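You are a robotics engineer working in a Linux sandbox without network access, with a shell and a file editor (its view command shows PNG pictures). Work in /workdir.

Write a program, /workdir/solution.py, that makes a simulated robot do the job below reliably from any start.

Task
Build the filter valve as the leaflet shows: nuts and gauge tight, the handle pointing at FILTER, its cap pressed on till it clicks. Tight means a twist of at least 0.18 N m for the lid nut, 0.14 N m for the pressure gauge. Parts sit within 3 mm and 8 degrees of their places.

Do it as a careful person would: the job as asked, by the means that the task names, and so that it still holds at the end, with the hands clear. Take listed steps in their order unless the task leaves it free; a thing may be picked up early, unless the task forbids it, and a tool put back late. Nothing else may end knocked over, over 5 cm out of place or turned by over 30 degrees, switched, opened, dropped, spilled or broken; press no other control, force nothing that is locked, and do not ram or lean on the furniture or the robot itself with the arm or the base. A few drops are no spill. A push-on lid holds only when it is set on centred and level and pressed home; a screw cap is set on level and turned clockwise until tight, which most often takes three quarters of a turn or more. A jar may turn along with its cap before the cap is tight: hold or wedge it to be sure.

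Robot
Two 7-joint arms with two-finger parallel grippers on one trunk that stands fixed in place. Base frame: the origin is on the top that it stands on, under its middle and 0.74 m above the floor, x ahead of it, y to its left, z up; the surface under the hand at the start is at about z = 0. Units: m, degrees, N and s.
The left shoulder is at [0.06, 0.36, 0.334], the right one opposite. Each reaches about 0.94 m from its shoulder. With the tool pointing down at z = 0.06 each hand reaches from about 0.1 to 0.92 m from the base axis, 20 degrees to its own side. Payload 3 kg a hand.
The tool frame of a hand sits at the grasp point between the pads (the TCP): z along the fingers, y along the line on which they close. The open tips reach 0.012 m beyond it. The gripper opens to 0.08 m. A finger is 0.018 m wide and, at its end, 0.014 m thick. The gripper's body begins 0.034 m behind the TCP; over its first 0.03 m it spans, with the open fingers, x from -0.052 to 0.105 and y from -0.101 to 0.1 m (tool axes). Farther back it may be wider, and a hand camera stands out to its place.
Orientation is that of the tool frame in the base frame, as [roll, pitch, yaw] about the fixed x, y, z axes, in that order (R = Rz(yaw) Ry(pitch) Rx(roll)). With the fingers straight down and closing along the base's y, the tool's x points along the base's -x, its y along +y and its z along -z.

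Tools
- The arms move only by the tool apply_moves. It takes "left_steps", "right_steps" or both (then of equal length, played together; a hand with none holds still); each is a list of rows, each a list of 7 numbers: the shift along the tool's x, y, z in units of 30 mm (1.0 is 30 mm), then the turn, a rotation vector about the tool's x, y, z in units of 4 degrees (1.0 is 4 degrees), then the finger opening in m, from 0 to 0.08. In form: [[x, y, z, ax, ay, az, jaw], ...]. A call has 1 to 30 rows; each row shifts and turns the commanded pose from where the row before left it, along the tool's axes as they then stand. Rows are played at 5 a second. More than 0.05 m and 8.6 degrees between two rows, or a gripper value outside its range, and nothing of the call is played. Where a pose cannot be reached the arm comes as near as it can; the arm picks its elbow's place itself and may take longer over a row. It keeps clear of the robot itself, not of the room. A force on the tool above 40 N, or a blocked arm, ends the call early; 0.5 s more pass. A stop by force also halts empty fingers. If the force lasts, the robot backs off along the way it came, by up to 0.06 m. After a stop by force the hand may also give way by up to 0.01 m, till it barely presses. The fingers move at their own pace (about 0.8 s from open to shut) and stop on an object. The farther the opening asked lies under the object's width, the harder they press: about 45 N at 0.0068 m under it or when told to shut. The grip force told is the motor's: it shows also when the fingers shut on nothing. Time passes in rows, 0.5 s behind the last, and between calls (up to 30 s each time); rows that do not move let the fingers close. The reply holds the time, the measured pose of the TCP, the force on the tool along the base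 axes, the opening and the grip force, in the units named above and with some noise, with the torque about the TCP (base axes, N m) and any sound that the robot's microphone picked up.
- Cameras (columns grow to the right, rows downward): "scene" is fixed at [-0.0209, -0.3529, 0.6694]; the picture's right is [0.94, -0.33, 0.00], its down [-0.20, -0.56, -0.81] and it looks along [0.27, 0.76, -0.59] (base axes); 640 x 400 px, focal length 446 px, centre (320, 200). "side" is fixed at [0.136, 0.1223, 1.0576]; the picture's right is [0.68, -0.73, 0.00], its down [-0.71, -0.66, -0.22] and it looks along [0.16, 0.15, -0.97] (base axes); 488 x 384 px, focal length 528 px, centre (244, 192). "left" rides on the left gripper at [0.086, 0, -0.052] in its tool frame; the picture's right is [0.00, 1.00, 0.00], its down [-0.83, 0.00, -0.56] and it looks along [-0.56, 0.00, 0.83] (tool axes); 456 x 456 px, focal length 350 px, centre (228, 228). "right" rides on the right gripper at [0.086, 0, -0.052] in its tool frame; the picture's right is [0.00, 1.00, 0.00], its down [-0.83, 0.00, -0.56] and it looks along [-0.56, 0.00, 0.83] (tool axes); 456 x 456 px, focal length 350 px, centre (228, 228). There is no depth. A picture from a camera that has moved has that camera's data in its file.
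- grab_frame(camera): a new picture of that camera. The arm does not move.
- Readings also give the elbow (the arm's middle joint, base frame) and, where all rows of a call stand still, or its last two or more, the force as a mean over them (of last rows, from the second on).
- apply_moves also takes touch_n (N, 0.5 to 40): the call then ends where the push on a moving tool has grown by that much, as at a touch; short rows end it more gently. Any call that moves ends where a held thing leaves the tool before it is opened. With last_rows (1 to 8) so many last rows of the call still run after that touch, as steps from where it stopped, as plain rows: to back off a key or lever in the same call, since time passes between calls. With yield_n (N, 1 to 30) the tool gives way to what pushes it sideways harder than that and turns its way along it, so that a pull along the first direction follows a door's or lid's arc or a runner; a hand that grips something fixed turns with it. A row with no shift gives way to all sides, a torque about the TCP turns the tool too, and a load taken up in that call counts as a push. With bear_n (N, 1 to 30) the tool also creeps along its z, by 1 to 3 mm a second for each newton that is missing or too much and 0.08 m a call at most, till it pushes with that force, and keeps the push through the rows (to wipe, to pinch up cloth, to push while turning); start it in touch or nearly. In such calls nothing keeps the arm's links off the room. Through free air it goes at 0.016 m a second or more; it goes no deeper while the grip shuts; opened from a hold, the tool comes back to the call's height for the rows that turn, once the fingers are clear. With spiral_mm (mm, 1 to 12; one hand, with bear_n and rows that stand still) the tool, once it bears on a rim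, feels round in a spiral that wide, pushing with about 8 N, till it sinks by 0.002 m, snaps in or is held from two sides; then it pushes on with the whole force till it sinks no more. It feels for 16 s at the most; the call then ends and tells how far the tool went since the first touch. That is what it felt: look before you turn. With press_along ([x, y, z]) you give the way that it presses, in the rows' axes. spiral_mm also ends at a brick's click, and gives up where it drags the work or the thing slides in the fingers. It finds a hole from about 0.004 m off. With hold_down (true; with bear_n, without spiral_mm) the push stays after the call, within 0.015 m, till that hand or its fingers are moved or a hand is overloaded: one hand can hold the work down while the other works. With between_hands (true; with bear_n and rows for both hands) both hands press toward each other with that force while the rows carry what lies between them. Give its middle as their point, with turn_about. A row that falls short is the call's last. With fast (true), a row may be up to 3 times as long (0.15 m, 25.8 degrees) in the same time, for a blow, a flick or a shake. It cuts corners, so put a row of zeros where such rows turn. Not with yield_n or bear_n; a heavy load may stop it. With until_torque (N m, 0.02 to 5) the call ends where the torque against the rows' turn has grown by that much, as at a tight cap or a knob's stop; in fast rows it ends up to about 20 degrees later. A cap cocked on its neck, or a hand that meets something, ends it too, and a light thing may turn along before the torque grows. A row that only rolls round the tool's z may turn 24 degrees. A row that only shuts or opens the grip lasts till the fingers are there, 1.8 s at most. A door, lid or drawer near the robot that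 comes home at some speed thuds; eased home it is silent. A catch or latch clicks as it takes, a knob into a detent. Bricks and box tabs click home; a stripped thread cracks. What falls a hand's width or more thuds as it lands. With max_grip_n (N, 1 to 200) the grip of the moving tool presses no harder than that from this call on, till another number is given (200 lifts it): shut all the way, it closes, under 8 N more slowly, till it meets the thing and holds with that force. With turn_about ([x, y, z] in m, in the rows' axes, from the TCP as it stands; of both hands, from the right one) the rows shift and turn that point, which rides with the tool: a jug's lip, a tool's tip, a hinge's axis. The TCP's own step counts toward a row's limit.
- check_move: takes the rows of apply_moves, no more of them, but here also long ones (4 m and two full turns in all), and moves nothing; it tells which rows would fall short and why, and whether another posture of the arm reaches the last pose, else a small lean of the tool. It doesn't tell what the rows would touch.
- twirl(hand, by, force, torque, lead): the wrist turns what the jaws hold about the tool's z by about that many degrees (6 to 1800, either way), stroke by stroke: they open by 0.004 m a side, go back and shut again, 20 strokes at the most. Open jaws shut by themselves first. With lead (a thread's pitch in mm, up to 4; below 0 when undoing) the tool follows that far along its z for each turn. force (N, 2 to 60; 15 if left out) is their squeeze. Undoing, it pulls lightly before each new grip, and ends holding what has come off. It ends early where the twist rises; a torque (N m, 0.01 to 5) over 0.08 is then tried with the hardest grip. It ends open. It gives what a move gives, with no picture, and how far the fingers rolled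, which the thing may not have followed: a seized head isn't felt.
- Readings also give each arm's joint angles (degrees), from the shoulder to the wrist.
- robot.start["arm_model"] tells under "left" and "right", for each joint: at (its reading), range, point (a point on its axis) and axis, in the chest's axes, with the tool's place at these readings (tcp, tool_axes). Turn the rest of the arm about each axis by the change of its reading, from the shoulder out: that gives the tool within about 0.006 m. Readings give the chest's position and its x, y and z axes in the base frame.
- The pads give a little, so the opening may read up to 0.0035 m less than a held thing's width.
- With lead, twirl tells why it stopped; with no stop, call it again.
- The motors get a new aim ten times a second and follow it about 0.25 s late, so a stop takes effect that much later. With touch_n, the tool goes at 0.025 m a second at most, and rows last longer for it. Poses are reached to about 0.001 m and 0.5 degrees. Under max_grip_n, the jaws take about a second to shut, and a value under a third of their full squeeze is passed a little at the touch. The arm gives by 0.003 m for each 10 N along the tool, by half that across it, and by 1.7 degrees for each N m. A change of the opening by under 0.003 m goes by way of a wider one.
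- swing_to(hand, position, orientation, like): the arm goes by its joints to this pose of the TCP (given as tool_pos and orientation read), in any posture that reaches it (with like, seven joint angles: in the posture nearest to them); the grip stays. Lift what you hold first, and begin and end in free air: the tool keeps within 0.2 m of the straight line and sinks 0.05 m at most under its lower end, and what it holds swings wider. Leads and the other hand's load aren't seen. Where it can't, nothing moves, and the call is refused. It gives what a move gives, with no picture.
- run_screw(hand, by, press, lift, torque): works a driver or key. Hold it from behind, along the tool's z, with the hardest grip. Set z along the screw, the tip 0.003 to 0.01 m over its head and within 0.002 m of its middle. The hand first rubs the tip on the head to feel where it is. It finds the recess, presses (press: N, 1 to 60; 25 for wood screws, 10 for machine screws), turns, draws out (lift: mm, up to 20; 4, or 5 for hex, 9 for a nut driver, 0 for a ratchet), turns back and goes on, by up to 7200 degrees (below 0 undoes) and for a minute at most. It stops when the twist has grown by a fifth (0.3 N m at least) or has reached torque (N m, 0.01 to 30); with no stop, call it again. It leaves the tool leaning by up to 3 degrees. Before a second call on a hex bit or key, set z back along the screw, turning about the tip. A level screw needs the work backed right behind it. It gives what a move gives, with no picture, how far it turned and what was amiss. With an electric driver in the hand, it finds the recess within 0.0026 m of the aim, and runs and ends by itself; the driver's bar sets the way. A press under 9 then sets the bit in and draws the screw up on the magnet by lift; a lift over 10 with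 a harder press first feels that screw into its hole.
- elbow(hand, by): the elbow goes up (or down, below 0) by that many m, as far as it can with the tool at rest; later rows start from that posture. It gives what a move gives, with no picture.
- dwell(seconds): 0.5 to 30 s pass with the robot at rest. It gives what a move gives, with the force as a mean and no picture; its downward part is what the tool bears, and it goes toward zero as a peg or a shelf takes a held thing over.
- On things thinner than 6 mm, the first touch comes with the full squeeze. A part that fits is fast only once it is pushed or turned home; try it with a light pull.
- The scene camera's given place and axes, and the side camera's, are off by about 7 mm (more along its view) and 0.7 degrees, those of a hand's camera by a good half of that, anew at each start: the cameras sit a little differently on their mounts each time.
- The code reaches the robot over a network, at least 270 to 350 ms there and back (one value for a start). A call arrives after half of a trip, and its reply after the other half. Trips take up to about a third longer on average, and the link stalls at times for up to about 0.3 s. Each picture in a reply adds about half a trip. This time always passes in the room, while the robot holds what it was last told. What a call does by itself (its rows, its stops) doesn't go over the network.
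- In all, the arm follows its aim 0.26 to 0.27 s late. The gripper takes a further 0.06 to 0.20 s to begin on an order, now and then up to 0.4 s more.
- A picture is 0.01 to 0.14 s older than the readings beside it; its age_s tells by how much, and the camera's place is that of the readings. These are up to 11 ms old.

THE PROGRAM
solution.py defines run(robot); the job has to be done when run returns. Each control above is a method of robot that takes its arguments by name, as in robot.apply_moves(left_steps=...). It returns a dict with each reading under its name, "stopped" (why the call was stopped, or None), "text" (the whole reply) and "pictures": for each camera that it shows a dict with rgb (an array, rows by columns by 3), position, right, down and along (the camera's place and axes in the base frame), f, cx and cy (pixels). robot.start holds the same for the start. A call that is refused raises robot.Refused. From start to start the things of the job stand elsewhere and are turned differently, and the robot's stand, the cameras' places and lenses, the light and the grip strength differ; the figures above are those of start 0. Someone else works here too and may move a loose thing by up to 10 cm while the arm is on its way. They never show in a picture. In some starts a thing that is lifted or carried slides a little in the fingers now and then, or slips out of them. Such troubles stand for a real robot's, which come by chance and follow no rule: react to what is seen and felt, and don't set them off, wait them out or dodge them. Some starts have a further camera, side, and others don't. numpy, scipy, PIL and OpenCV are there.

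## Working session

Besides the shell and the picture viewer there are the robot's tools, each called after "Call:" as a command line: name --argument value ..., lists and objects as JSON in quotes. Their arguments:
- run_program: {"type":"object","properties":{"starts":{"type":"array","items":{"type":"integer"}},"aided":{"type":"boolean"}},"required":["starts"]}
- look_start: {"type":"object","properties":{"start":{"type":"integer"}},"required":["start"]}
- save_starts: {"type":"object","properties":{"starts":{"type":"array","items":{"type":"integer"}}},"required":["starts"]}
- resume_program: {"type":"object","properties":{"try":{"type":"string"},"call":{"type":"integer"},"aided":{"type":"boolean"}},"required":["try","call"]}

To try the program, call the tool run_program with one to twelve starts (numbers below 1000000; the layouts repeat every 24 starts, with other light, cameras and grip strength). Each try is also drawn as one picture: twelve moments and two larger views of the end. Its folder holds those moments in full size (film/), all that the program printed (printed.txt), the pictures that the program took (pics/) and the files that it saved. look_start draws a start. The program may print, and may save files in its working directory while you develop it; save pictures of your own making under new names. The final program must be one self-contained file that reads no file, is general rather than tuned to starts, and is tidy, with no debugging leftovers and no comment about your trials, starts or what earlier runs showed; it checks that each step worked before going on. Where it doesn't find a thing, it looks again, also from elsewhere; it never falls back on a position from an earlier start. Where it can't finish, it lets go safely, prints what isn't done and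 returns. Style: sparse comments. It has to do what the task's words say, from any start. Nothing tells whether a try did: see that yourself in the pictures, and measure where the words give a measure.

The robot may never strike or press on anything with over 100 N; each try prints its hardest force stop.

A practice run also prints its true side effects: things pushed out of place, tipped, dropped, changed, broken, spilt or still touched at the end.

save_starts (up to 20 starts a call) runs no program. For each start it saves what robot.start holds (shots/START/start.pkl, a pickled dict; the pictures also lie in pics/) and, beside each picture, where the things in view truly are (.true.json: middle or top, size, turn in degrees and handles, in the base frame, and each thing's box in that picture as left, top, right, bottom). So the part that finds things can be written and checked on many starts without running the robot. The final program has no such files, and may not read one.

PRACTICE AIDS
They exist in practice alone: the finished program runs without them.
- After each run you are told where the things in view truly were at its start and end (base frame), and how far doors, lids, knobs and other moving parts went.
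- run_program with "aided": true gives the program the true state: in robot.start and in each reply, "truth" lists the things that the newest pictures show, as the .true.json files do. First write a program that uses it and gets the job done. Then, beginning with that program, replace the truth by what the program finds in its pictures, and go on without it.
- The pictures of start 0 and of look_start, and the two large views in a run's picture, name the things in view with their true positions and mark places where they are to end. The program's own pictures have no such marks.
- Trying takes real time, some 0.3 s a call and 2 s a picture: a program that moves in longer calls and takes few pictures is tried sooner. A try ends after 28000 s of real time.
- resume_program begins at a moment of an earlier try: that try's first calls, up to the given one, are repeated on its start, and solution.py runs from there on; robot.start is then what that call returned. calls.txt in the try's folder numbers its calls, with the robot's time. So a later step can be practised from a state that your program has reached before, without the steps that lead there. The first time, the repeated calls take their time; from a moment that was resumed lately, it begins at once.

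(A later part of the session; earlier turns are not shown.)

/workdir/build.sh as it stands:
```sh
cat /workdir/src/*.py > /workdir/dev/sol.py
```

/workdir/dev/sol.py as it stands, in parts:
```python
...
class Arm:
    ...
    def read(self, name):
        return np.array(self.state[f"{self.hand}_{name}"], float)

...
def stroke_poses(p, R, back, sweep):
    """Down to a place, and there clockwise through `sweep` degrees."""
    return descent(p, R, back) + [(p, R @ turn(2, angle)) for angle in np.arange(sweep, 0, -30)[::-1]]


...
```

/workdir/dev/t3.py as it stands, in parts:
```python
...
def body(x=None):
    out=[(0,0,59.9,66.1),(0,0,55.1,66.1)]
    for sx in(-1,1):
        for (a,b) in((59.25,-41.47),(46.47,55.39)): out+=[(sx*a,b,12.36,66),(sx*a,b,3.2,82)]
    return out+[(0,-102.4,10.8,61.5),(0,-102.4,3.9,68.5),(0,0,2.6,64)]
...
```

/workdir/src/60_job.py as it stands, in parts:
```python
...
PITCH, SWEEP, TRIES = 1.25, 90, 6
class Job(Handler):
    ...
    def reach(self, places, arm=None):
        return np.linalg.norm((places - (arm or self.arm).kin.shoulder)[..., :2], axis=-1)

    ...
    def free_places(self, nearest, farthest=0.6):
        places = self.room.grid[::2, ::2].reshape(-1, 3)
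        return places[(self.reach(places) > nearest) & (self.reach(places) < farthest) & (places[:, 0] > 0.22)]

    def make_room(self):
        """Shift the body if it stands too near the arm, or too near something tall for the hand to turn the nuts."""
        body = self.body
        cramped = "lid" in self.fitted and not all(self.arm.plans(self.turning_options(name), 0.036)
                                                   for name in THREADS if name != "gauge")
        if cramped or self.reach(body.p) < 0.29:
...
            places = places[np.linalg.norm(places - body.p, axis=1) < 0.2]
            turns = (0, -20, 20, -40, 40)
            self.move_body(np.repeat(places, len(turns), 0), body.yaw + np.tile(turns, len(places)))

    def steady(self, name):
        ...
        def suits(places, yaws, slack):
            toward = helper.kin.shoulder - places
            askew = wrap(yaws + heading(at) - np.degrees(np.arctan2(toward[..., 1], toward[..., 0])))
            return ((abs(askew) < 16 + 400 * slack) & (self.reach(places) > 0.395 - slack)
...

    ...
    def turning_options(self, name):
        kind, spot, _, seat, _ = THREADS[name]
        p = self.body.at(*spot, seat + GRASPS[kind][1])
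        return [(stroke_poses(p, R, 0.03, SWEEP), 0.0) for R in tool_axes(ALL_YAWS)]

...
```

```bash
        self.measure_body(arm.shot())
        p = self.body.at(*spot, seat + height + 0.5)
        arm.move(p + [0, 0, 0.025], jaw=width / 1000 + PLAY)
        if arm.line(p - (arm.pose[0] - arm.aim[0]) * [1, 1, 0], step=0.005, touch_n=5):
            raise Trouble("the fingers met something")
        p = arm.aim[0]
        arm.grip(0.0, 25)
        for _ in range(24):
            if self.stroke(p, R, 0.1):
                break
            self.regrip(p, R, width)
        else:
            raise Trouble(f"the {kind} does not come tight")
        self.final_turn(p, R, name)
        self.record(name, kind, (*spot, seat))
        shot = self.stand_off(STEM_TOP - 15)
        self.measure_body(shot)
        self.seen_height(shot, kind, (*spot, seat))

    def final_turn(self, p, R, name):
        kind, spot, _, seat, torque = THREADS[name]
        arm = self.arm
        self.regrip(p, R, GRASPS[kind][0], 200)
        for angle in range(4, 61, 4):
            arm.play([(p, R @ turn(2, angle), 0.0)] * 4)
            note("  tighten", angle, rotvec(R.T @ arm.pose[1])[2], arm.read("ft_force"), arm.read("moment"), arm.gap * 1000, arm.read("gripper_force"))
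            if abs(arm.read("moment")[2]) > 0.42:
                break

    def press_cap(self):
        if not self.held:
            self.take("cap")
        arm = self.arm
        R = self.bring(AXIS, STEM_TOP, 142)
        self.lower(AXIS, R, [STEM_TOP], 139, 4)
        p = arm.aim[0]
        for k in range(1, 14):
            stopped = arm.play([(p - [0, 0, k / 1000], R, 0.0)] * 3, max_grip_n=200)
            note("  press", k, self.foot_height(), arm.read("ft_force"), str(stopped))
            if arm.read("ft_force")[2] > 30:
                break
        shot = self.stand_off(190)
        self.seen_height(shot, "cap", (*AXIS, 142))

    # ------------------------------------------------------------ running the steps

    def back_out(self):
        """After a mishap: draw the hand clear, and notice whether the part is still in it."""
        arm, part = self.arm, self.held
        arm.aim = arm.pose
        arm.play([(*arm.aim, arm.jaw)] * 3)
        lost = part and arm.gap < (0.003 if part is self.body else GRASPS[part.kind][0] / 1000 - 0.005)
        if part is self.body and not lost:
            return self.put_down()
        if lost:
            self.held, arm.load = None, np.zeros((0, 3))
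        if not self.held:
            arm.grip(min(arm.gap + PLAY, 0.08))
        p, R = arm.aim
        near = self.body and np.linalg.norm((p - self.body.p)[:2]) < 0.13
        clear = (self.body.shape.height if near else 0.05) + 0.02 + (self.hold[0][2] if self.held else 0.012)
        if p[2] < clear:
            arm.line(p - min(clear - p[2], 0.12) * R[:, 2], step=0.005)
        if not self.held:
            arm.grip(0.08)
        if lost and part is self.body:
            part.p, part.R = (p + R @ self.hold[0]) * [1, 1, 0], turn(2, heading((R @ self.hold[1])[:, 0]))
            self.room.parts.append(part)
            self.find_body()
        elif lost:
            self.find(part.kind, p, part.p)

    def recover(self, trouble, attempt):
        self.back_out()
        self.park_helper()
        if isinstance(trouble, BodyMoved):
            self.find_body()
        elif self.held and attempt % 2:
            self.set_aside()

    def attempt(self, step, *names):
        trouble = None
        for attempt in range(TRIES):
            try:
                if trouble:
                    self.recover(trouble, attempt - 1)
                return step(*names)
            except Missing:
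                raise
            except Trouble as new:
                note("TROUBLE", step.__name__, *names, str(new))
                trouble = new
        raise trouble

    def steps(self):
        nuts = [name for name in THREADS if name != "gauge"]
        return ([("finding the parts", self.begin), ("placing the body", self.make_room)]
                + [(name, self.stack, name) for name in list(STACK)[:6]] + [("placing the body", self.make_room)]
                + [(name, self.start_thread, name) for name in nuts]
                + [(f"tightening {name}", self.tighten, name) for name in nuts[::-1]]
                + [("gauge", self.start_thread, "gauge"), ("tightening the gauge", self.tighten, "gauge"),
                   ("letting go of the body", self.park_helper)]
                + [(name, self.stack, name) for name in ("collar", "handle")] + [("cap", self.press_cap)])


def note(*things):
    pass
E
python - <<'E'
s=open('/workdir/src/20_parts.py').read()
s=s.replace('''    def edges(self, eye):
        """Edge points and their''','''    @property
    def footprint(self):
        """Points round the part's outline, at the level of its foot."""
        return np.vstack([[x, y, 0] + r * unit(np.linspace(0, 360, int(400 * r) + 5, endpoint=False))
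                          for x, y, r in np.unique(self.solids[:, :3], axis=0)])

    def edges(self, eye):
        """Edge points and their''')
open('/workdir/src/20_parts.py','w').write(s)
s=open('/workdir/dev/devjob.py').read()
s=s[:s.index('def take(J,kind)')]+'''def truth_line():
    """true places of what is on the body"""
    show_truth(*[k for k in COUNTS if k!='body'])
def run_steps(J,r,first=0,last=99):
    import traceback
    try:
        for k,(label,step,*names) in enumerate(J.steps()):
            if k<first or k>last: continue
            note('=====',k,label,J.arm.state['clock'])
            J.attempt(step,*names)
            if r.truth and k: truth_line()
            checkpoint(str(k),J)
        note('DONE',J.arm.state['clock'])
    except Trouble as e: note('GAVE UP',str(e))
    except Exception: print(traceback.format_exc(),file=LOG)
    finally: save()
def start(robot):
    r=Spy(robot); J=Job(r); CTX['job']=J; return J,r
'''
s=s.replace("J.arm.robot=J.spare.robot","J.arm.robot=J.helper.robot").replace("note('CHECKPOINT',name,r.n)","None")
s=s.replace("def restore(run,name,robot):\n    J,n,truth,sol_=pickle.load(open(glob.glob(f'/workdir/runs/{run:03d}_*/ck_{name}.pkl')[0],'rb'))","def restore(run,name,robot):\n    J,n,truth,sol_=pickle.load(open(f'/workdir/runs/{run}/ck_{name}.pkl','rb'))")
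s=s.replace("if not a.startswith(('left_','clock','stopped','every row'))","if not a.startswith(('left_','clock','stopped','every row','right joints'))")
s=s.replace("p.update(tag=str(s.n),truth=r.get('truth'),gap=s.gap,","p.update(tag=str(s.n)+' '+sys._getframe(2).f_code.co_name,held=getattr(CTX['job'].held,'kind',None),truth=r.get('truth'),gap=s.gap,")
open('/workdir/dev/devjob.py','w').write(s)
E
sh build.sh; cat > solution.py <<'E'
import sys; sys.path.insert(0,'/workdir/dev')
from devjob import *
def run(robot):
    run_steps(*start(robot))
E
cd dev; python -m pyflakes sol.py 2>&1 | head; cat > t19.py <<'E'
from fake import *
import sys
class Stop(Exception): pass
for n in map(int,sys.argv[1:]):
    r=Fake(n); J=Job(r); A=J.arm; A.state.update(r.st('right',PARK)); J.room.parts=true_parts(layout(n)); J.room.set_heights(true_heights(J.room,n))
    J.body=b=[p for p in J.room.parts if p.kind=='body'][0]; J.middle=b.p; out=[]; t0=time.time()
    def play(stops,arm,**k):
        q=arm.q[None]
        for p,R,j in stops: q,ok=arm.kin.follow(q,p,R,2)
        arm.state.update(r.st(arm.hand,q[0])); arm.aim,arm.jaw=stops[-1][:2],stops[-1][2]
        arm.state[arm.hand+'_finger_gap']=arm.jaw or W[0]
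    W=[0]
    A.play=lambda s,**k:play(s,A); J.helper.play=lambda s,**k:play(s,J.helper); A.shot=lambda:None; J.measure_body=lambda *a:None
    sol.note=lambda *a:out.append('%s %s %d'%(a[0][:3],a[3].round(2),a[4])) if a[0]=='gripped the body' else None
    try:
        W[0]=.005; J.make_room()
        for k in list(STACK)[:6]: J.record(k,STACK[k][0],(0,0,STACK[k][3]))
        J.room.parts=[p for p in J.room.parts if p.kind not in('gasket','rotor','seat','spring','lid')]
        W[0]=.049; out.append('|'); J.make_room(); out.append('|')
        for k in THREADS:
            if k!='gauge': J.record(k,'nut',(*THREADS[k][1],75))
        J.room.parts=[p for p in J.room.parts if p.kind!='nut']
        for h in HOLDS:
            g=J.helper.grip
            def grip(j,f=200): W[0]=HOLDS[h][1]/1000; g(j,f); W[0]=.049
            J.helper.grip=grip; J.steady(h); J.helper.grip=g
            for name in HOLDS[h][2]:
                f=A.plans(J.turning_options(name),.036); out.append('%.1f'%f[0][0] if f else 'XXX')
    except Trouble as e: out.append('TROUBLE '+str(e))
    print(n,b.p[:2].round(2),*out,'%.0fs'%(time.time()-t0))
E
python t19.py 0 1 2 6 12 14 20 21 23
```

```text
python3.13: No module named pyflakes
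0 [0.39 0.2 ] | gri [0.39 0.55 0.  ] -86 | gri [0.39 0.2  0.04] -45 2.1 1.6 gri [0.39 0.2  0.01] 165 2.7 1.4 0.5 5s
1 [0.34 0.14] | gri [0.31 0.58 0.  ] -89 | gri [0.34 0.14 0.04] -44 2.2 XXX gri [0.34 0.14 0.01] 165 2.9 6.8 0.9 5s
2 [0.36 0.15] | gri [0.38 0.3  0.  ] -87 | gri [0.36 0.15 0.01] -44 2.0 1.8 gri [0.36 0.15 0.01] 165 2.7 1.8 0.7 7s
6 [0.34 0.14] | gri [0.38 0.28 0.  ] -90 | gri [0.34 0.14 0.01] -45 2.1 1.7 gri [0.34 0.14 0.01] 149 2.6 1.7 0.9 9s
12 [0.38 0.18] | gri [0.34 0.2  0.  ] -130 | gri [0.38 0.18 0.01] -44 2.0 1.8 gri [0.38 0.18 0.01] 165 2.7 1.8 1.7 5s
14 [0.36 0.15] | | gri [0.36 0.15 0.04] -45 2.3 1.7 gri [0.36 0.15 0.01] 165 2.9 1.6 0.8 5s
20 [0.38 0.18] | gri [0.36 0.25 0.  ] -7 | gri [0.38 0.18 0.01] -14 2.4 1.8 gri [0.38 0.18 0.01] 135 2.3 1.9 0.9 7s
21 [0.36 0.15] | | gri [0.36 0.15 0.04] -45 2.2 1.6 gri [0.36 0.15 0.01] 165 2.9 1.6 0.8 5s
23 [0.26 0.1 ] gri [0.28 0.12 0.01] 130 | gri [0.26 0.1  0.  ] 149 | TROUBLE no free place for the valve 2s
```

```bash
cd /workdir; python - <<'E'
s=open('src/60_job.py').read()
s=s.replace('''            places = self.free_places(0.32)
''','''            places = self.free_places(max(0.37, min(self.reach(body.p) + 0.02, 0.4)) if cramped else 0.33)
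''')
s=s.replace('''(self.reach(places) > 0.36 - slack)
                    & (abs(self.reach(places, helper) - 0.64) < 0.08 + slack))''','''(self.reach(places) > 0.395 - slack)
                    & (abs(self.reach(places, helper) - 0.58) < 0.13 + slack))''')
s=s.replace("stroke_poses(p, R, 0.04, SWEEP)","stroke_poses(p, R, 0.03, SWEEP)")
open('src/60_job.py','w').write(s)
E
sh build.sh; cd dev; (python t19.py 0 1 2 3 4 5 6 7 8 9 10 11 > /tmp/a.txt &  python t19.py 12 13 14 15 16 17 18 19 20 21 22 23 > /tmp/b.txt; wait); cat /tmp/a.txt /tmp/b.txt
```

```text
0 [0.38 0.12] | gri [0.38 0.62 0.  ] -66 | gri [0.42 0.18 0.04] -44 1.6 1.5 gri [0.38 0.12 0.01] 150 2.2 1.5 0.5 5s
1 [0.3  0.04] | | gri [0.3  0.04 0.04] -45 2.0 1.6 TROUBLE the right arm cannot be parked 6s
2 [0.38 0.12] | | gri [0.38 0.12 0.01] -45 1.8 1.6 gri [0.38 0.12 0.01] 149 2.3 1.4 0.5 6s
3 [0.3  0.04] | | gri [0.3  0.04 0.04] -29 2.2 1.5 gri [0.3  0.04 0.01] 135 2.3 1.4 0.2 17s
4 [0.3  0.04] | | gri [0.3  0.04 0.04] -29 2.2 1.5 gri [0.3  0.04 0.01] 135 2.3 1.4 0.2 17s
5 [0.44 0.23] | | gri [0.44 0.23 0.04] -45 1.9 1.5 gri [0.44 0.23 0.01] 135 1.7 1.5 0.2 4s
6 [0.44 0.3 ] | TROUBLE no free place for the valve 0s
7 [0.34 0.07] | | gri [0.34 0.07 0.04] -45 1.8 1.5 gri [0.34 0.07 0.01] 149 2.2 1.4 0.9 8s
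8 [0.44 0.23] | | gri [0.44 0.23 0.04] -45 1.9 1.5 gri [0.44 0.23 0.01] 135 1.7 1.5 0.2 4s
9 [0.34 0.07] | | gri [0.34 0.07 0.01] -45 1.8 1.7 gri [0.34 0.07 0.01] 150 2.2 1.4 0.9 10s
10 [0.44 0.23] | | gri [0.44 0.23 0.04] -45 1.9 1.5 gri [0.44 0.23 0.01] 135 1.7 1.5 0.2 4s
11 [0.36 0.09] | | gri [0.38 0.12 0.01] -45 1.8 1.7 gri [0.36 0.09 0.01] 150 2.2 1.4 0.5 7s
12 [0.3  0.04] | | gri [0.3  0.04 0.01] -45 1.9 1.7 TROUBLE the right arm cannot be parked 11s
13 [0.44 0.23] | | gri [0.44 0.23 0.04] -45 1.9 1.5 gri [0.44 0.23 0.01] 135 1.7 1.5 0.2 4s
14 [0.34 0.07] | | gri [0.34 0.07 0.04] -45 1.9 1.5 gri [0.34 0.07 0.01] 149 2.2 1.4 1.0 6s
15 [0.3  0.04] | | gri [0.3  0.04 0.04] -45 2.1 1.6 gri [0.3  0.04 0.01] 165 2.4 1.4 0.8 6s
16 [0.36 0.09] | | gri [0.36 0.09 0.01] -45 1.8 1.6 gri [0.36 0.09 0.01] 150 2.2 1.4 0.5 7s
17 [0.36 0.09] | | gri [0.44 0.23 0.04] -45 1.9 1.5 gri [0.36 0.09 0.01] 149 2.1 1.4 0.5 5s
18 [0.34 0.07] | | gri [0.34 0.07 0.04] -45 1.8 1.5 gri [0.34 0.07 0.01] 149 2.2 1.4 0.9 5s
19 [0.3  0.04] | | gri [0.3  0.04 0.04] -45 2.0 1.6 gri [0.3  0.04 0.01] 165 2.3 1.4 0.8 9s
20 [0.36 0.09] | gri [0.39 0.18 0.  ] 33 | gri [0.36 0.09 0.01] -45 1.8 1.7 gri [0.36 0.09 0.01] 135 2.0 1.4 0.2 5s
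21 [0.34 0.07] | | gri [0.34 0.07 0.04] -45 1.8 1.5 gri [0.34 0.07 0.01] 149 2.2 1.4 0.9 6s
22 [0.32 0.64] | | TROUBLE no free place for the valve 1s
23 [0.3  0.12] gri [0.3  0.12 0.01] 150 | TROUBLE no free place for the valve 1s
```

```bash
cd /workdir; ls; ls src dev; wc -l src/*; cat build.sh; cat solution.py
```

```text
build.sh
dev
lay.py
lay2.py
mont.py
pics
runs
shm.py
shots
solution.py
src
start0
dev:
__pycache__
ba.py
crop.py
devjob.py
ex.py
fake.py
main1.py
meas.py
mfit.py
sol.py
sv.py
t1.py
t10.py
t11.py
t12.py
t13.py
t14.py
t15.py
t16.py
t17.py
t18.py
t19.py
t2.py
t3.py
t4.py
t5.py
t6.py
t7.py
t8.py
t9.py
truth.py

src:
00_head.py
10_kin.py
20_parts.py
30_vision.py
35_find.py
40_arm.py
50_look.py
55_hands.py
60_job.py
   10 src/00_head.py
  134 src/10_kin.py
  150 src/20_parts.py
  193 src/30_vision.py
   95 src/35_find.py
  288 src/40_arm.py
  142 src/50_look.py
  234 src/55_hands.py
  323 src/60_job.py
 1569 total
cat /workdir/src/*.py > /workdir/dev/sol.py
import sys; sys.path.insert(0,'/workdir/dev')
from devjob import *
def run(robot):
    run_steps(*start(robot))
```

```bash
cd /workdir; cat src/00_head.py src/10_kin.py src/20_parts.py
```

```text
"""Builds the filter valve as its leaflet shows, with the left hand and its camera."""

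from functools import cached_property

import cv2
import numpy as np
from scipy import ndimage
from scipy.spatial.transform import Rotation


# ---------------------------------------------------------------- geometry

def turn(axis, degrees):
    """Rotation matrices about x, y or z (0, 1, 2) for any array of angles."""
    a = np.radians(np.asarray(degrees, float))
    i, j = (axis + 1) % 3, (axis + 2) % 3
    m = np.zeros(a.shape + (3, 3))
    m[..., axis, axis] = 1
    m[..., i, i] = m[..., j, j] = np.cos(a)
    m[..., j, i] = np.sin(a)
    m[..., i, j] = -np.sin(a)
    return m


def wrap(angle, period=360.0):
    return (angle + period / 2) % period - period / 2


def heading(v):
    return float(np.degrees(np.arctan2(v[1], v[0])))


def unit(degrees):
    return turn(2, degrees)[..., 0]


def rotvec(m):
    return Rotation.from_matrix(m).as_rotvec(degrees=True)


def from_rotvec(v):
    return Rotation.from_rotvec(v, degrees=True).as_matrix()


def tool_axes(yaw, lean=0.0, roll=0.0):
    """Fingers down with the camera toward `yaw`; lean tips the hand toward its camera, roll toward a finger."""
    return turn(2, yaw) @ turn(1, lean) @ turn(0, 180.0 + np.asarray(roll))


# ---------------------------------------------------------------- arm model

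UPPER, CRANK, FOREARM, WRIST, FLANGE = 0.316, 0.0825, 0.384, 0.088, 0.207

# Balls round the links: (link, x, y, z, radius).
BALLS = np.array([
    (0, 0, 0, -0.30, 0.072), (0, 0, 0, -0.23, 0.064), (0, -0.08, 0, -0.28, 0.08),
    (1, 0, 0, -0.16, 0.058), (1, 0, -0.03, -0.09, 0.06), (1, 0, -0.07, 0, 0.06), (1, 0, 0, 0, 0.058),
    (2, 0, 0.07, 0, 0.06), (2, 0, 0.03, 0.09, 0.06), (2, 0, 0, 0.16, 0.058),
    (3, 0, 0, 0.22, 0.058), (3, 0.045, 0.03, 0.275, 0.058),
    (4, 0, 0.055, 0, 0.056), (4, 0, -0.055, 0, 0.056), (4, -0.04, -0.03, 0.045, 0.058), (4, -0.0825, 0, 0.1, 0.058),
    (5, 0, 0, -0.225, 0.058), (5, 0, 0.045, -0.16, 0.04), (5, 0, 0.08, -0.09, 0.035), (5, 0, 0.075, 0, 0.055),
    (6, 0, 0, 0, 0.052), (6, -0.088, 0, -0.035, 0.048), (6, -0.088, 0, 0.02, 0.048),
    (7, 0, 0, -0.125, 0.047), (7, 0.09, 0, -0.058, 0.02), (7, -0.035, 0, -0.065, 0.02), (7, 0, 0, -0.005, 0.018),
    *[(7, 0, y, z, 0.03) for y in (-0.075, -0.025, 0.025, 0.075) for z in (-0.062, -0.1)]])
BALL_LINK, BALL_AT, BALL_RADIUS = BALLS[:, 0].astype(int), BALLS[:, 1:4], BALLS[:, 4]
TRUNK, LIMB = BALL_LINK <= 2, BALL_LINK >= 5


class Kinematics:
    def __init__(self, start, hand):
        model = start["arm_model"][hand]
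        self.shoulder = np.array(model["point"][0]) + start["chest position"]
        self.limits = np.array(model["range"], float)
        side = np.sign(model["axis"][0][2])
        self.sign = np.array([side, 1, side, 1, side, 1, side])

    def frames(self, q):
        """Origins and axes of the stand, the six links and the tool."""
        a = np.asarray(q, float) * self.sign
        axes = [np.broadcast_to(np.eye(3), a.shape[:-1] + (3, 3))]
        for joint in range(7):
            axes.append(axes[-1] @ turn(1 if joint % 2 else 2, a[..., joint]))
        shoulder = np.broadcast_to(self.shoulder, a.shape[:-1] + (3,))
        elbow = shoulder + axes[3] @ [CRANK, 0, UPPER]
        wrist = elbow + axes[4] @ [-CRANK, 0, FOREARM]
        tcp = wrist + axes[6] @ [-WRIST, 0, FLANGE]
        return np.stack([shoulder] * 4 + [elbow, wrist, wrist, tcp], -2), np.stack(axes, -3)

    def tool(self, q):
        origins, axes = self.frames(q)
        return origins[..., 7, :], axes[..., 7, :, :]

    def balls(self, q):
        origins, axes = self.frames(q)
        return origins[..., BALL_LINK, :] + (axes[..., BALL_LINK, :, :] @ BALL_AT[..., None])[..., 0]

    def slack(self, q):
        return np.minimum(q - self.limits[:, 0], self.limits[:, 1] - q)

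    def postures(self, p, R, step=4.0):
        """All joint angles that give this tool pose, sampled along the last joint."""
        q7 = np.arange(self.limits[6, 0] + step / 2, self.limits[6, 1], step) * self.sign[6]
        R6 = R @ turn(2, -q7)
        reach = p - R6 @ [-WRIST, 0, FLANGE] - self.shoulder
        l1, l2 = np.hypot(UPPER, CRANK), np.hypot(FOREARM, CRANK)
        found = []
        with np.errstate(invalid="ignore"):
            bend = np.arccos(((reach ** 2).sum(1) - l1 ** 2 - l2 ** 2) / (2 * l1 * l2))
            q4 = np.degrees(np.arctan(CRANK / UPPER) + np.arctan(CRANK / FOREARM) + bend)
            v4 = turn(1, -q4) @ [CRANK, 0, UPPER] + [-CRANK, 0, FOREARM]
            v6 = np.einsum("nij,ni->nj", R6, reach)
            spread = np.arccos(v4[:, 2] / np.hypot(v6[:, 0], v6[:, 2]))
            for way in (-1, 1):
                q6 = wrap(np.degrees(way * spread - np.arctan2(v6[:, 0], v6[:, 2])) - 70) + 70
                u = np.einsum("nij,nj->ni", turn(1, q6), v6)
                q5 = wrap(np.degrees(np.arctan2(0, v4[:, 0]) - np.arctan2(u[:, 1], u[:, 0])))
                R3 = R6 @ turn(1, -q6) @ turn(2, -q5) @ turn(1, -q4)
                for s in (-1, 1):
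                    q1 = np.degrees(np.arctan2(s * R3[:, 1, 2], s * R3[:, 0, 2]))
                    q2 = s * np.degrees(np.arccos(R3[:, 2, 2]))
                    q3 = np.degrees(np.arctan2(s * R3[:, 2, 1], -s * R3[:, 2, 0]))
                    found.append(np.stack([q1, q2, q3, q4, q5, q6, q7], 1) * self.sign)
            found = np.concatenate(found)
            return found[(self.slack(found) > 0).all(1)]

    def follow(self, q, p, R, steps=6):
        """Carry postures to a nearby pose with the least joint motion; also tells which of them arrive."""
        q = np.array(q, float)
        for left in [*range(steps, 0, -1), 1, 1]:
            origins, axes = self.frames(q)
            tcp = origins[:, 7]
            joint = np.stack([axes[:, k + 1, :, 1 if k % 2 else 2] for k in range(7)], 1) * self.sign[:, None]
            J = np.concatenate([np.cross(joint, tcp[:, None] - origins[:, 1:]), 0.2 * joint], 2)
            miss = np.c_[p - tcp, 0.2 * np.radians(rotvec(R @ axes[:, 7].transpose(0, 2, 1)))]
            push = np.linalg.solve(J.transpose(0, 2, 1) @ J + 1e-5 * np.eye(6), miss[..., None] / left)
            q = q + np.degrees(J @ push)[..., 0]
        return q, np.linalg.norm(miss, axis=1) < 0.002


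def ball_gap(a, b, use_a=slice(None), use_b=slice(None)):
    apart = np.linalg.norm(a[..., use_a, None, :] - b[..., None, use_b, :], axis=-1)
    return (apart - BALL_RADIUS[use_a, None] - BALL_RADIUS[use_b]).min((-1, -2))


# ---------------------------------------------------------------- the parts

class Shape:
    """A part in its own frame (given in mm): upright cylinders, and the circles and lines that show as edges."""

    def __init__(self, solids, rims=(), lines=(), sides=()):
        self.solids = self.opaque = np.array(solids, float).reshape(-1, 5) / 1000
        self.sides = np.array(sides, float).reshape(-1, 5) / 1000
        points, tangents = [np.zeros((0, 3))], [np.zeros((0, 3))]
        for x, y, r, z in rims:
            angles = np.linspace(0, 360, int(np.clip(4 * r, 20, 110)), endpoint=False)
            points.append([x, y, z] + r * unit(angles))
            tangents.append(unit(angles + 90))
        for x0, y0, x1, y1, z in lines:
            run = np.array([x1 - x0, y1 - y0, 0.0])
            share = np.linspace(0.1, 0.9, max(3, int(np.linalg.norm(run) / 2)))
            points.append([x0, y0, z] + share[:, None] * run)
            tangents.append(np.tile(run / np.linalg.norm(run), (len(share), 1)))
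        self.points, self.tangents = np.vstack(points) / 1000, np.vstack(tangents)
        self.radius = (np.hypot(*self.solids[:, :2].T) + self.solids[:, 2]).max()
        self.height = self.solids[:, 4].max()

    @property
    def footprint(self):
        """Points round the part's outline, at the level of its foot."""
        return np.vstack([[x, y, 0] + r * unit(np.linspace(0, 360, int(400 * r) + 5, endpoint=False))
                          for x, y, r in np.unique(self.solids[:, :3], axis=0)])

    def edges(self, eye):
        """Edge points and their directions as seen from `eye`, with the cylinders' outlines."""
        points, tangents = [self.points], [self.tangents]
        for x, y, r, z0, z1 in self.sides:
            toward = eye[:2] - [x, y]
            far = np.linalg.norm(toward)
            if far > 2 * r:
                heights = np.arange(z0 + 0.001, z1, 0.0015)[:, None] * [0, 0, 1]
                for way in (-1, 1):
                    points.append([x, y, 0] + r * unit(heading(toward) + way * np.degrees(np.arccos(r / far))) + heights)
                    tangents.append(np.tile([0.0, 0, 1], (len(heights), 1)))
        return np.vstack(points), np.vstack(tangents)


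class Assembly(Shape):
    """The body together with the parts that have been fitted to it."""

    def __init__(self, fitted=()):
        super().__init__(BODY_SOLIDS, BODY_RIMS)
        for kind, at in fitted:
            shape, at = SHAPES[kind], np.array(at) / 1000
            shift = np.array([at[0], at[1], 0, at[2], at[2]])
            self.solids = self.opaque = np.vstack([self.solids, shape.solids + shift])
            self.sides = np.vstack([self.sides, shape.sides + shift])
            self.points = np.vstack([self.points, shape.points + at])
            self.tangents = np.vstack([self.tangents, shape.tangents])
        self.height = self.solids[:, 4].max()


class Coil(Shape):
    def __init__(self, r, wire, pitch, top, turns):
        super().__init__([(0, 0, r + wire, 0, top + wire)])
        self.wire, self.angles = wire / 1000, np.linspace(-360 * turns, 0, int(60 * turns))
        self.middle = (r * unit(self.angles) + (top + pitch * self.angles / 360)[:, None] * [0, 0, 1]) / 1000
        self.along = unit(self.angles + 90) + [0, 0, pitch / (2 * np.pi * r)]
        self.opaque = np.zeros((0, 5))

    def edges(self, eye):
        """The outlines of the wire's end turns, where they stand against the background."""
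        out = np.cross(self.along, eye - self.middle)
        out *= self.wire / np.linalg.norm(out, axis=1, keepdims=True)
        facing = unit(self.angles) @ unit(heading(eye))
        top, bottom = self.angles > -355, self.angles < self.angles[0] + 355
        outer, inner = (top & (facing < 0.2)) | (bottom & (facing > 0.2)), top & (facing > 0.3)
        return (np.vstack([(self.middle + out)[outer], (self.middle - out)[inner]]),
                np.vstack([self.along[outer], self.along[inner]]))


def outline(corners, z):
    return [(*a, *b, z) for a, b in zip(corners, corners[1:] + corners[:1])]


def mirrored(half):
    return half + [(-x, y) for x, y in reversed(half) if x]


def ring(r, hole, h):
    return Shape([(0, 0, r, 0, h)], [(0, 0, r - 0.1, 0.5), (0, 0, r, h - 0.4), (0, 0, hole, h)])


def spokes():
    for angle in range(90, 450, 72):
        out, across = unit(angle)[:2], unit(angle + 90)[:2]
        for way in (-2.6, 2.6):
            yield (*(13 * out + way * across), *(46 * out + way * across), 5)


# The gauge post, the lid's FILTER mark and the handle's tip all lie toward -y.
STUDS = [(59.25, -41.47), (-59.25, -41.47), (-46.47, 55.39), (46.47, 55.39)]
POST = (0, -102.4)
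PORTS = [(72, 0), (-72, 0), (0, 72)]
BODY_SOLIDS = ([(0, 0, 60, 0, 66), (*POST, 10.8, 25, 61.5), (*POST, 4.5, 0, 68.5), (0, -80, 10, 25, 46)]
               + [(*s, 12.4, 54, 66) for s in STUDS] + [(*s, 4, 0, 82) for s in STUDS]
               + [(*p, 24, 0, 48) for p in PORTS])
BODY_RIMS = ([(0, 0, 59.9, 66.1), (0, 0, 55.1, 66.1), (*POST, 10.8, 61.5), (*POST, 3.9, 68.5)]
             + [(*s, 12.36, 66) for s in STUDS] + [(*s, 3.2, 82) for s in STUDS])
HANDLE_OUTLINE = mirrored([(0, -33.8), (15, -12), (15, 14), (9, 25.5), (9.8, 81), (4, 88)])

SHAPES = {
    "gasket": Shape([(0, 0, 53.3, 0, 5), (0, 0, 11, 0, 17)],
                    [(0, 0, 53.1, 5), (0, 0, 47.1, 5), (0, 0, 10.9, 17), (0, 0, 4.2, 17)], spokes()),
    "rotor": Shape([(0, 0, 51.3, 0, 8.5), (0, 0, 16.5, 0, 23), (0, 0, 8, 0, 94), (0, 0, 2.5, 0, 100.5)],
                   [(0, 0, 51.2, 8.5), (0, 0, 16.4, 23)],
                   [(17.5 * x, 9 * y, 43 * x, 22 * y, 8.5) for x in (-1, 1) for y in (-1, 1)], [(0, 0, 8, 30, 74)]),
    "seat": ring(17, 9.6, 8),
    "collar": ring(21.3, 8.2, 8),
    "spring": Coil(12.9, 1.4, 4.0, 17.8, 4),
    "lid": Shape([(0, 0, 60.7, 0, 14), (0, 0, 24.5, 0, 56)] + [(*s, 12.4, 6, 14) for s in STUDS],
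                 [(0, 0, 60.6, 14), (0, 0, 24.4, 56), (0, 0, 8.4, 56)]
                 + [(*s, r, 14) for s in STUDS for r in (12.4, 4.55)]),
    "nut": Shape([(0, 0, 12.4, 0, 16)], [(0, 0, 12.2, 16), (0, 0, 4.3, 16), (0, 0, 6.2, 16)]),
    "gauge": Shape([(0, 0, 21, 11, 30), (0, 0, 12, 0, 11)], [(0, 0, 19.4, 30.2)], sides=[(0, 0, 21, 12, 28)]),
    "handle": Shape([(0, 0, 15, 0, 18), (0, -17, 9, 0, 18)] + [(0, y, 9, 0, 18) for y in range(20, 81, 12)],
                    lines=outline(HANDLE_OUTLINE, 17.8) + outline(mirrored([(5.6, -8.5), (5.6, 8.5)]), 18)
                    + outline(mirrored([(0, -29.7), (5.3, -19.3)]), 18)),
    "cap": Shape([(0, 0, 12.3, 0, 11.5)], [(0, 0, 12.3, 0.3), (0, 0, 11.7, 11.4)], sides=[(0, 0, 12.3, 0, 10)]),
}


# The turn after which a part looks the same again; the round ones are left out.
PERIODS = {"body": 360, "gasket": 72, "rotor": 180, "spring": 360, "lid": 360, "handle": 360}


class Part:
    def __init__(self, kind, xy, yaw=0.0):
        self.kind, self.shape = kind, Assembly() if kind == "body" else SHAPES[kind]
        self.p, self.R = np.array([xy[0], xy[1], 0.0]), turn(2, yaw)
        self.freedom, self.score = [0, 1, 5] if kind in PERIODS else [0, 1], 0.0

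    @property
    def yaw(self):
        return heading(self.R[:, 0])

    def at(self, x=0.0, y=0.0, z=0.0):
        """The place of a point given in the part's own mm."""
        return self.p + self.R @ [x, y, z] / 1000

    def cylinders(self):
        s = self.shape.solids
        return np.c_[self.p[:2] + s[:, :2] @ self.R[:2, :2].T, s[:, 2], s[:, 3:] + self.p[2]]
```

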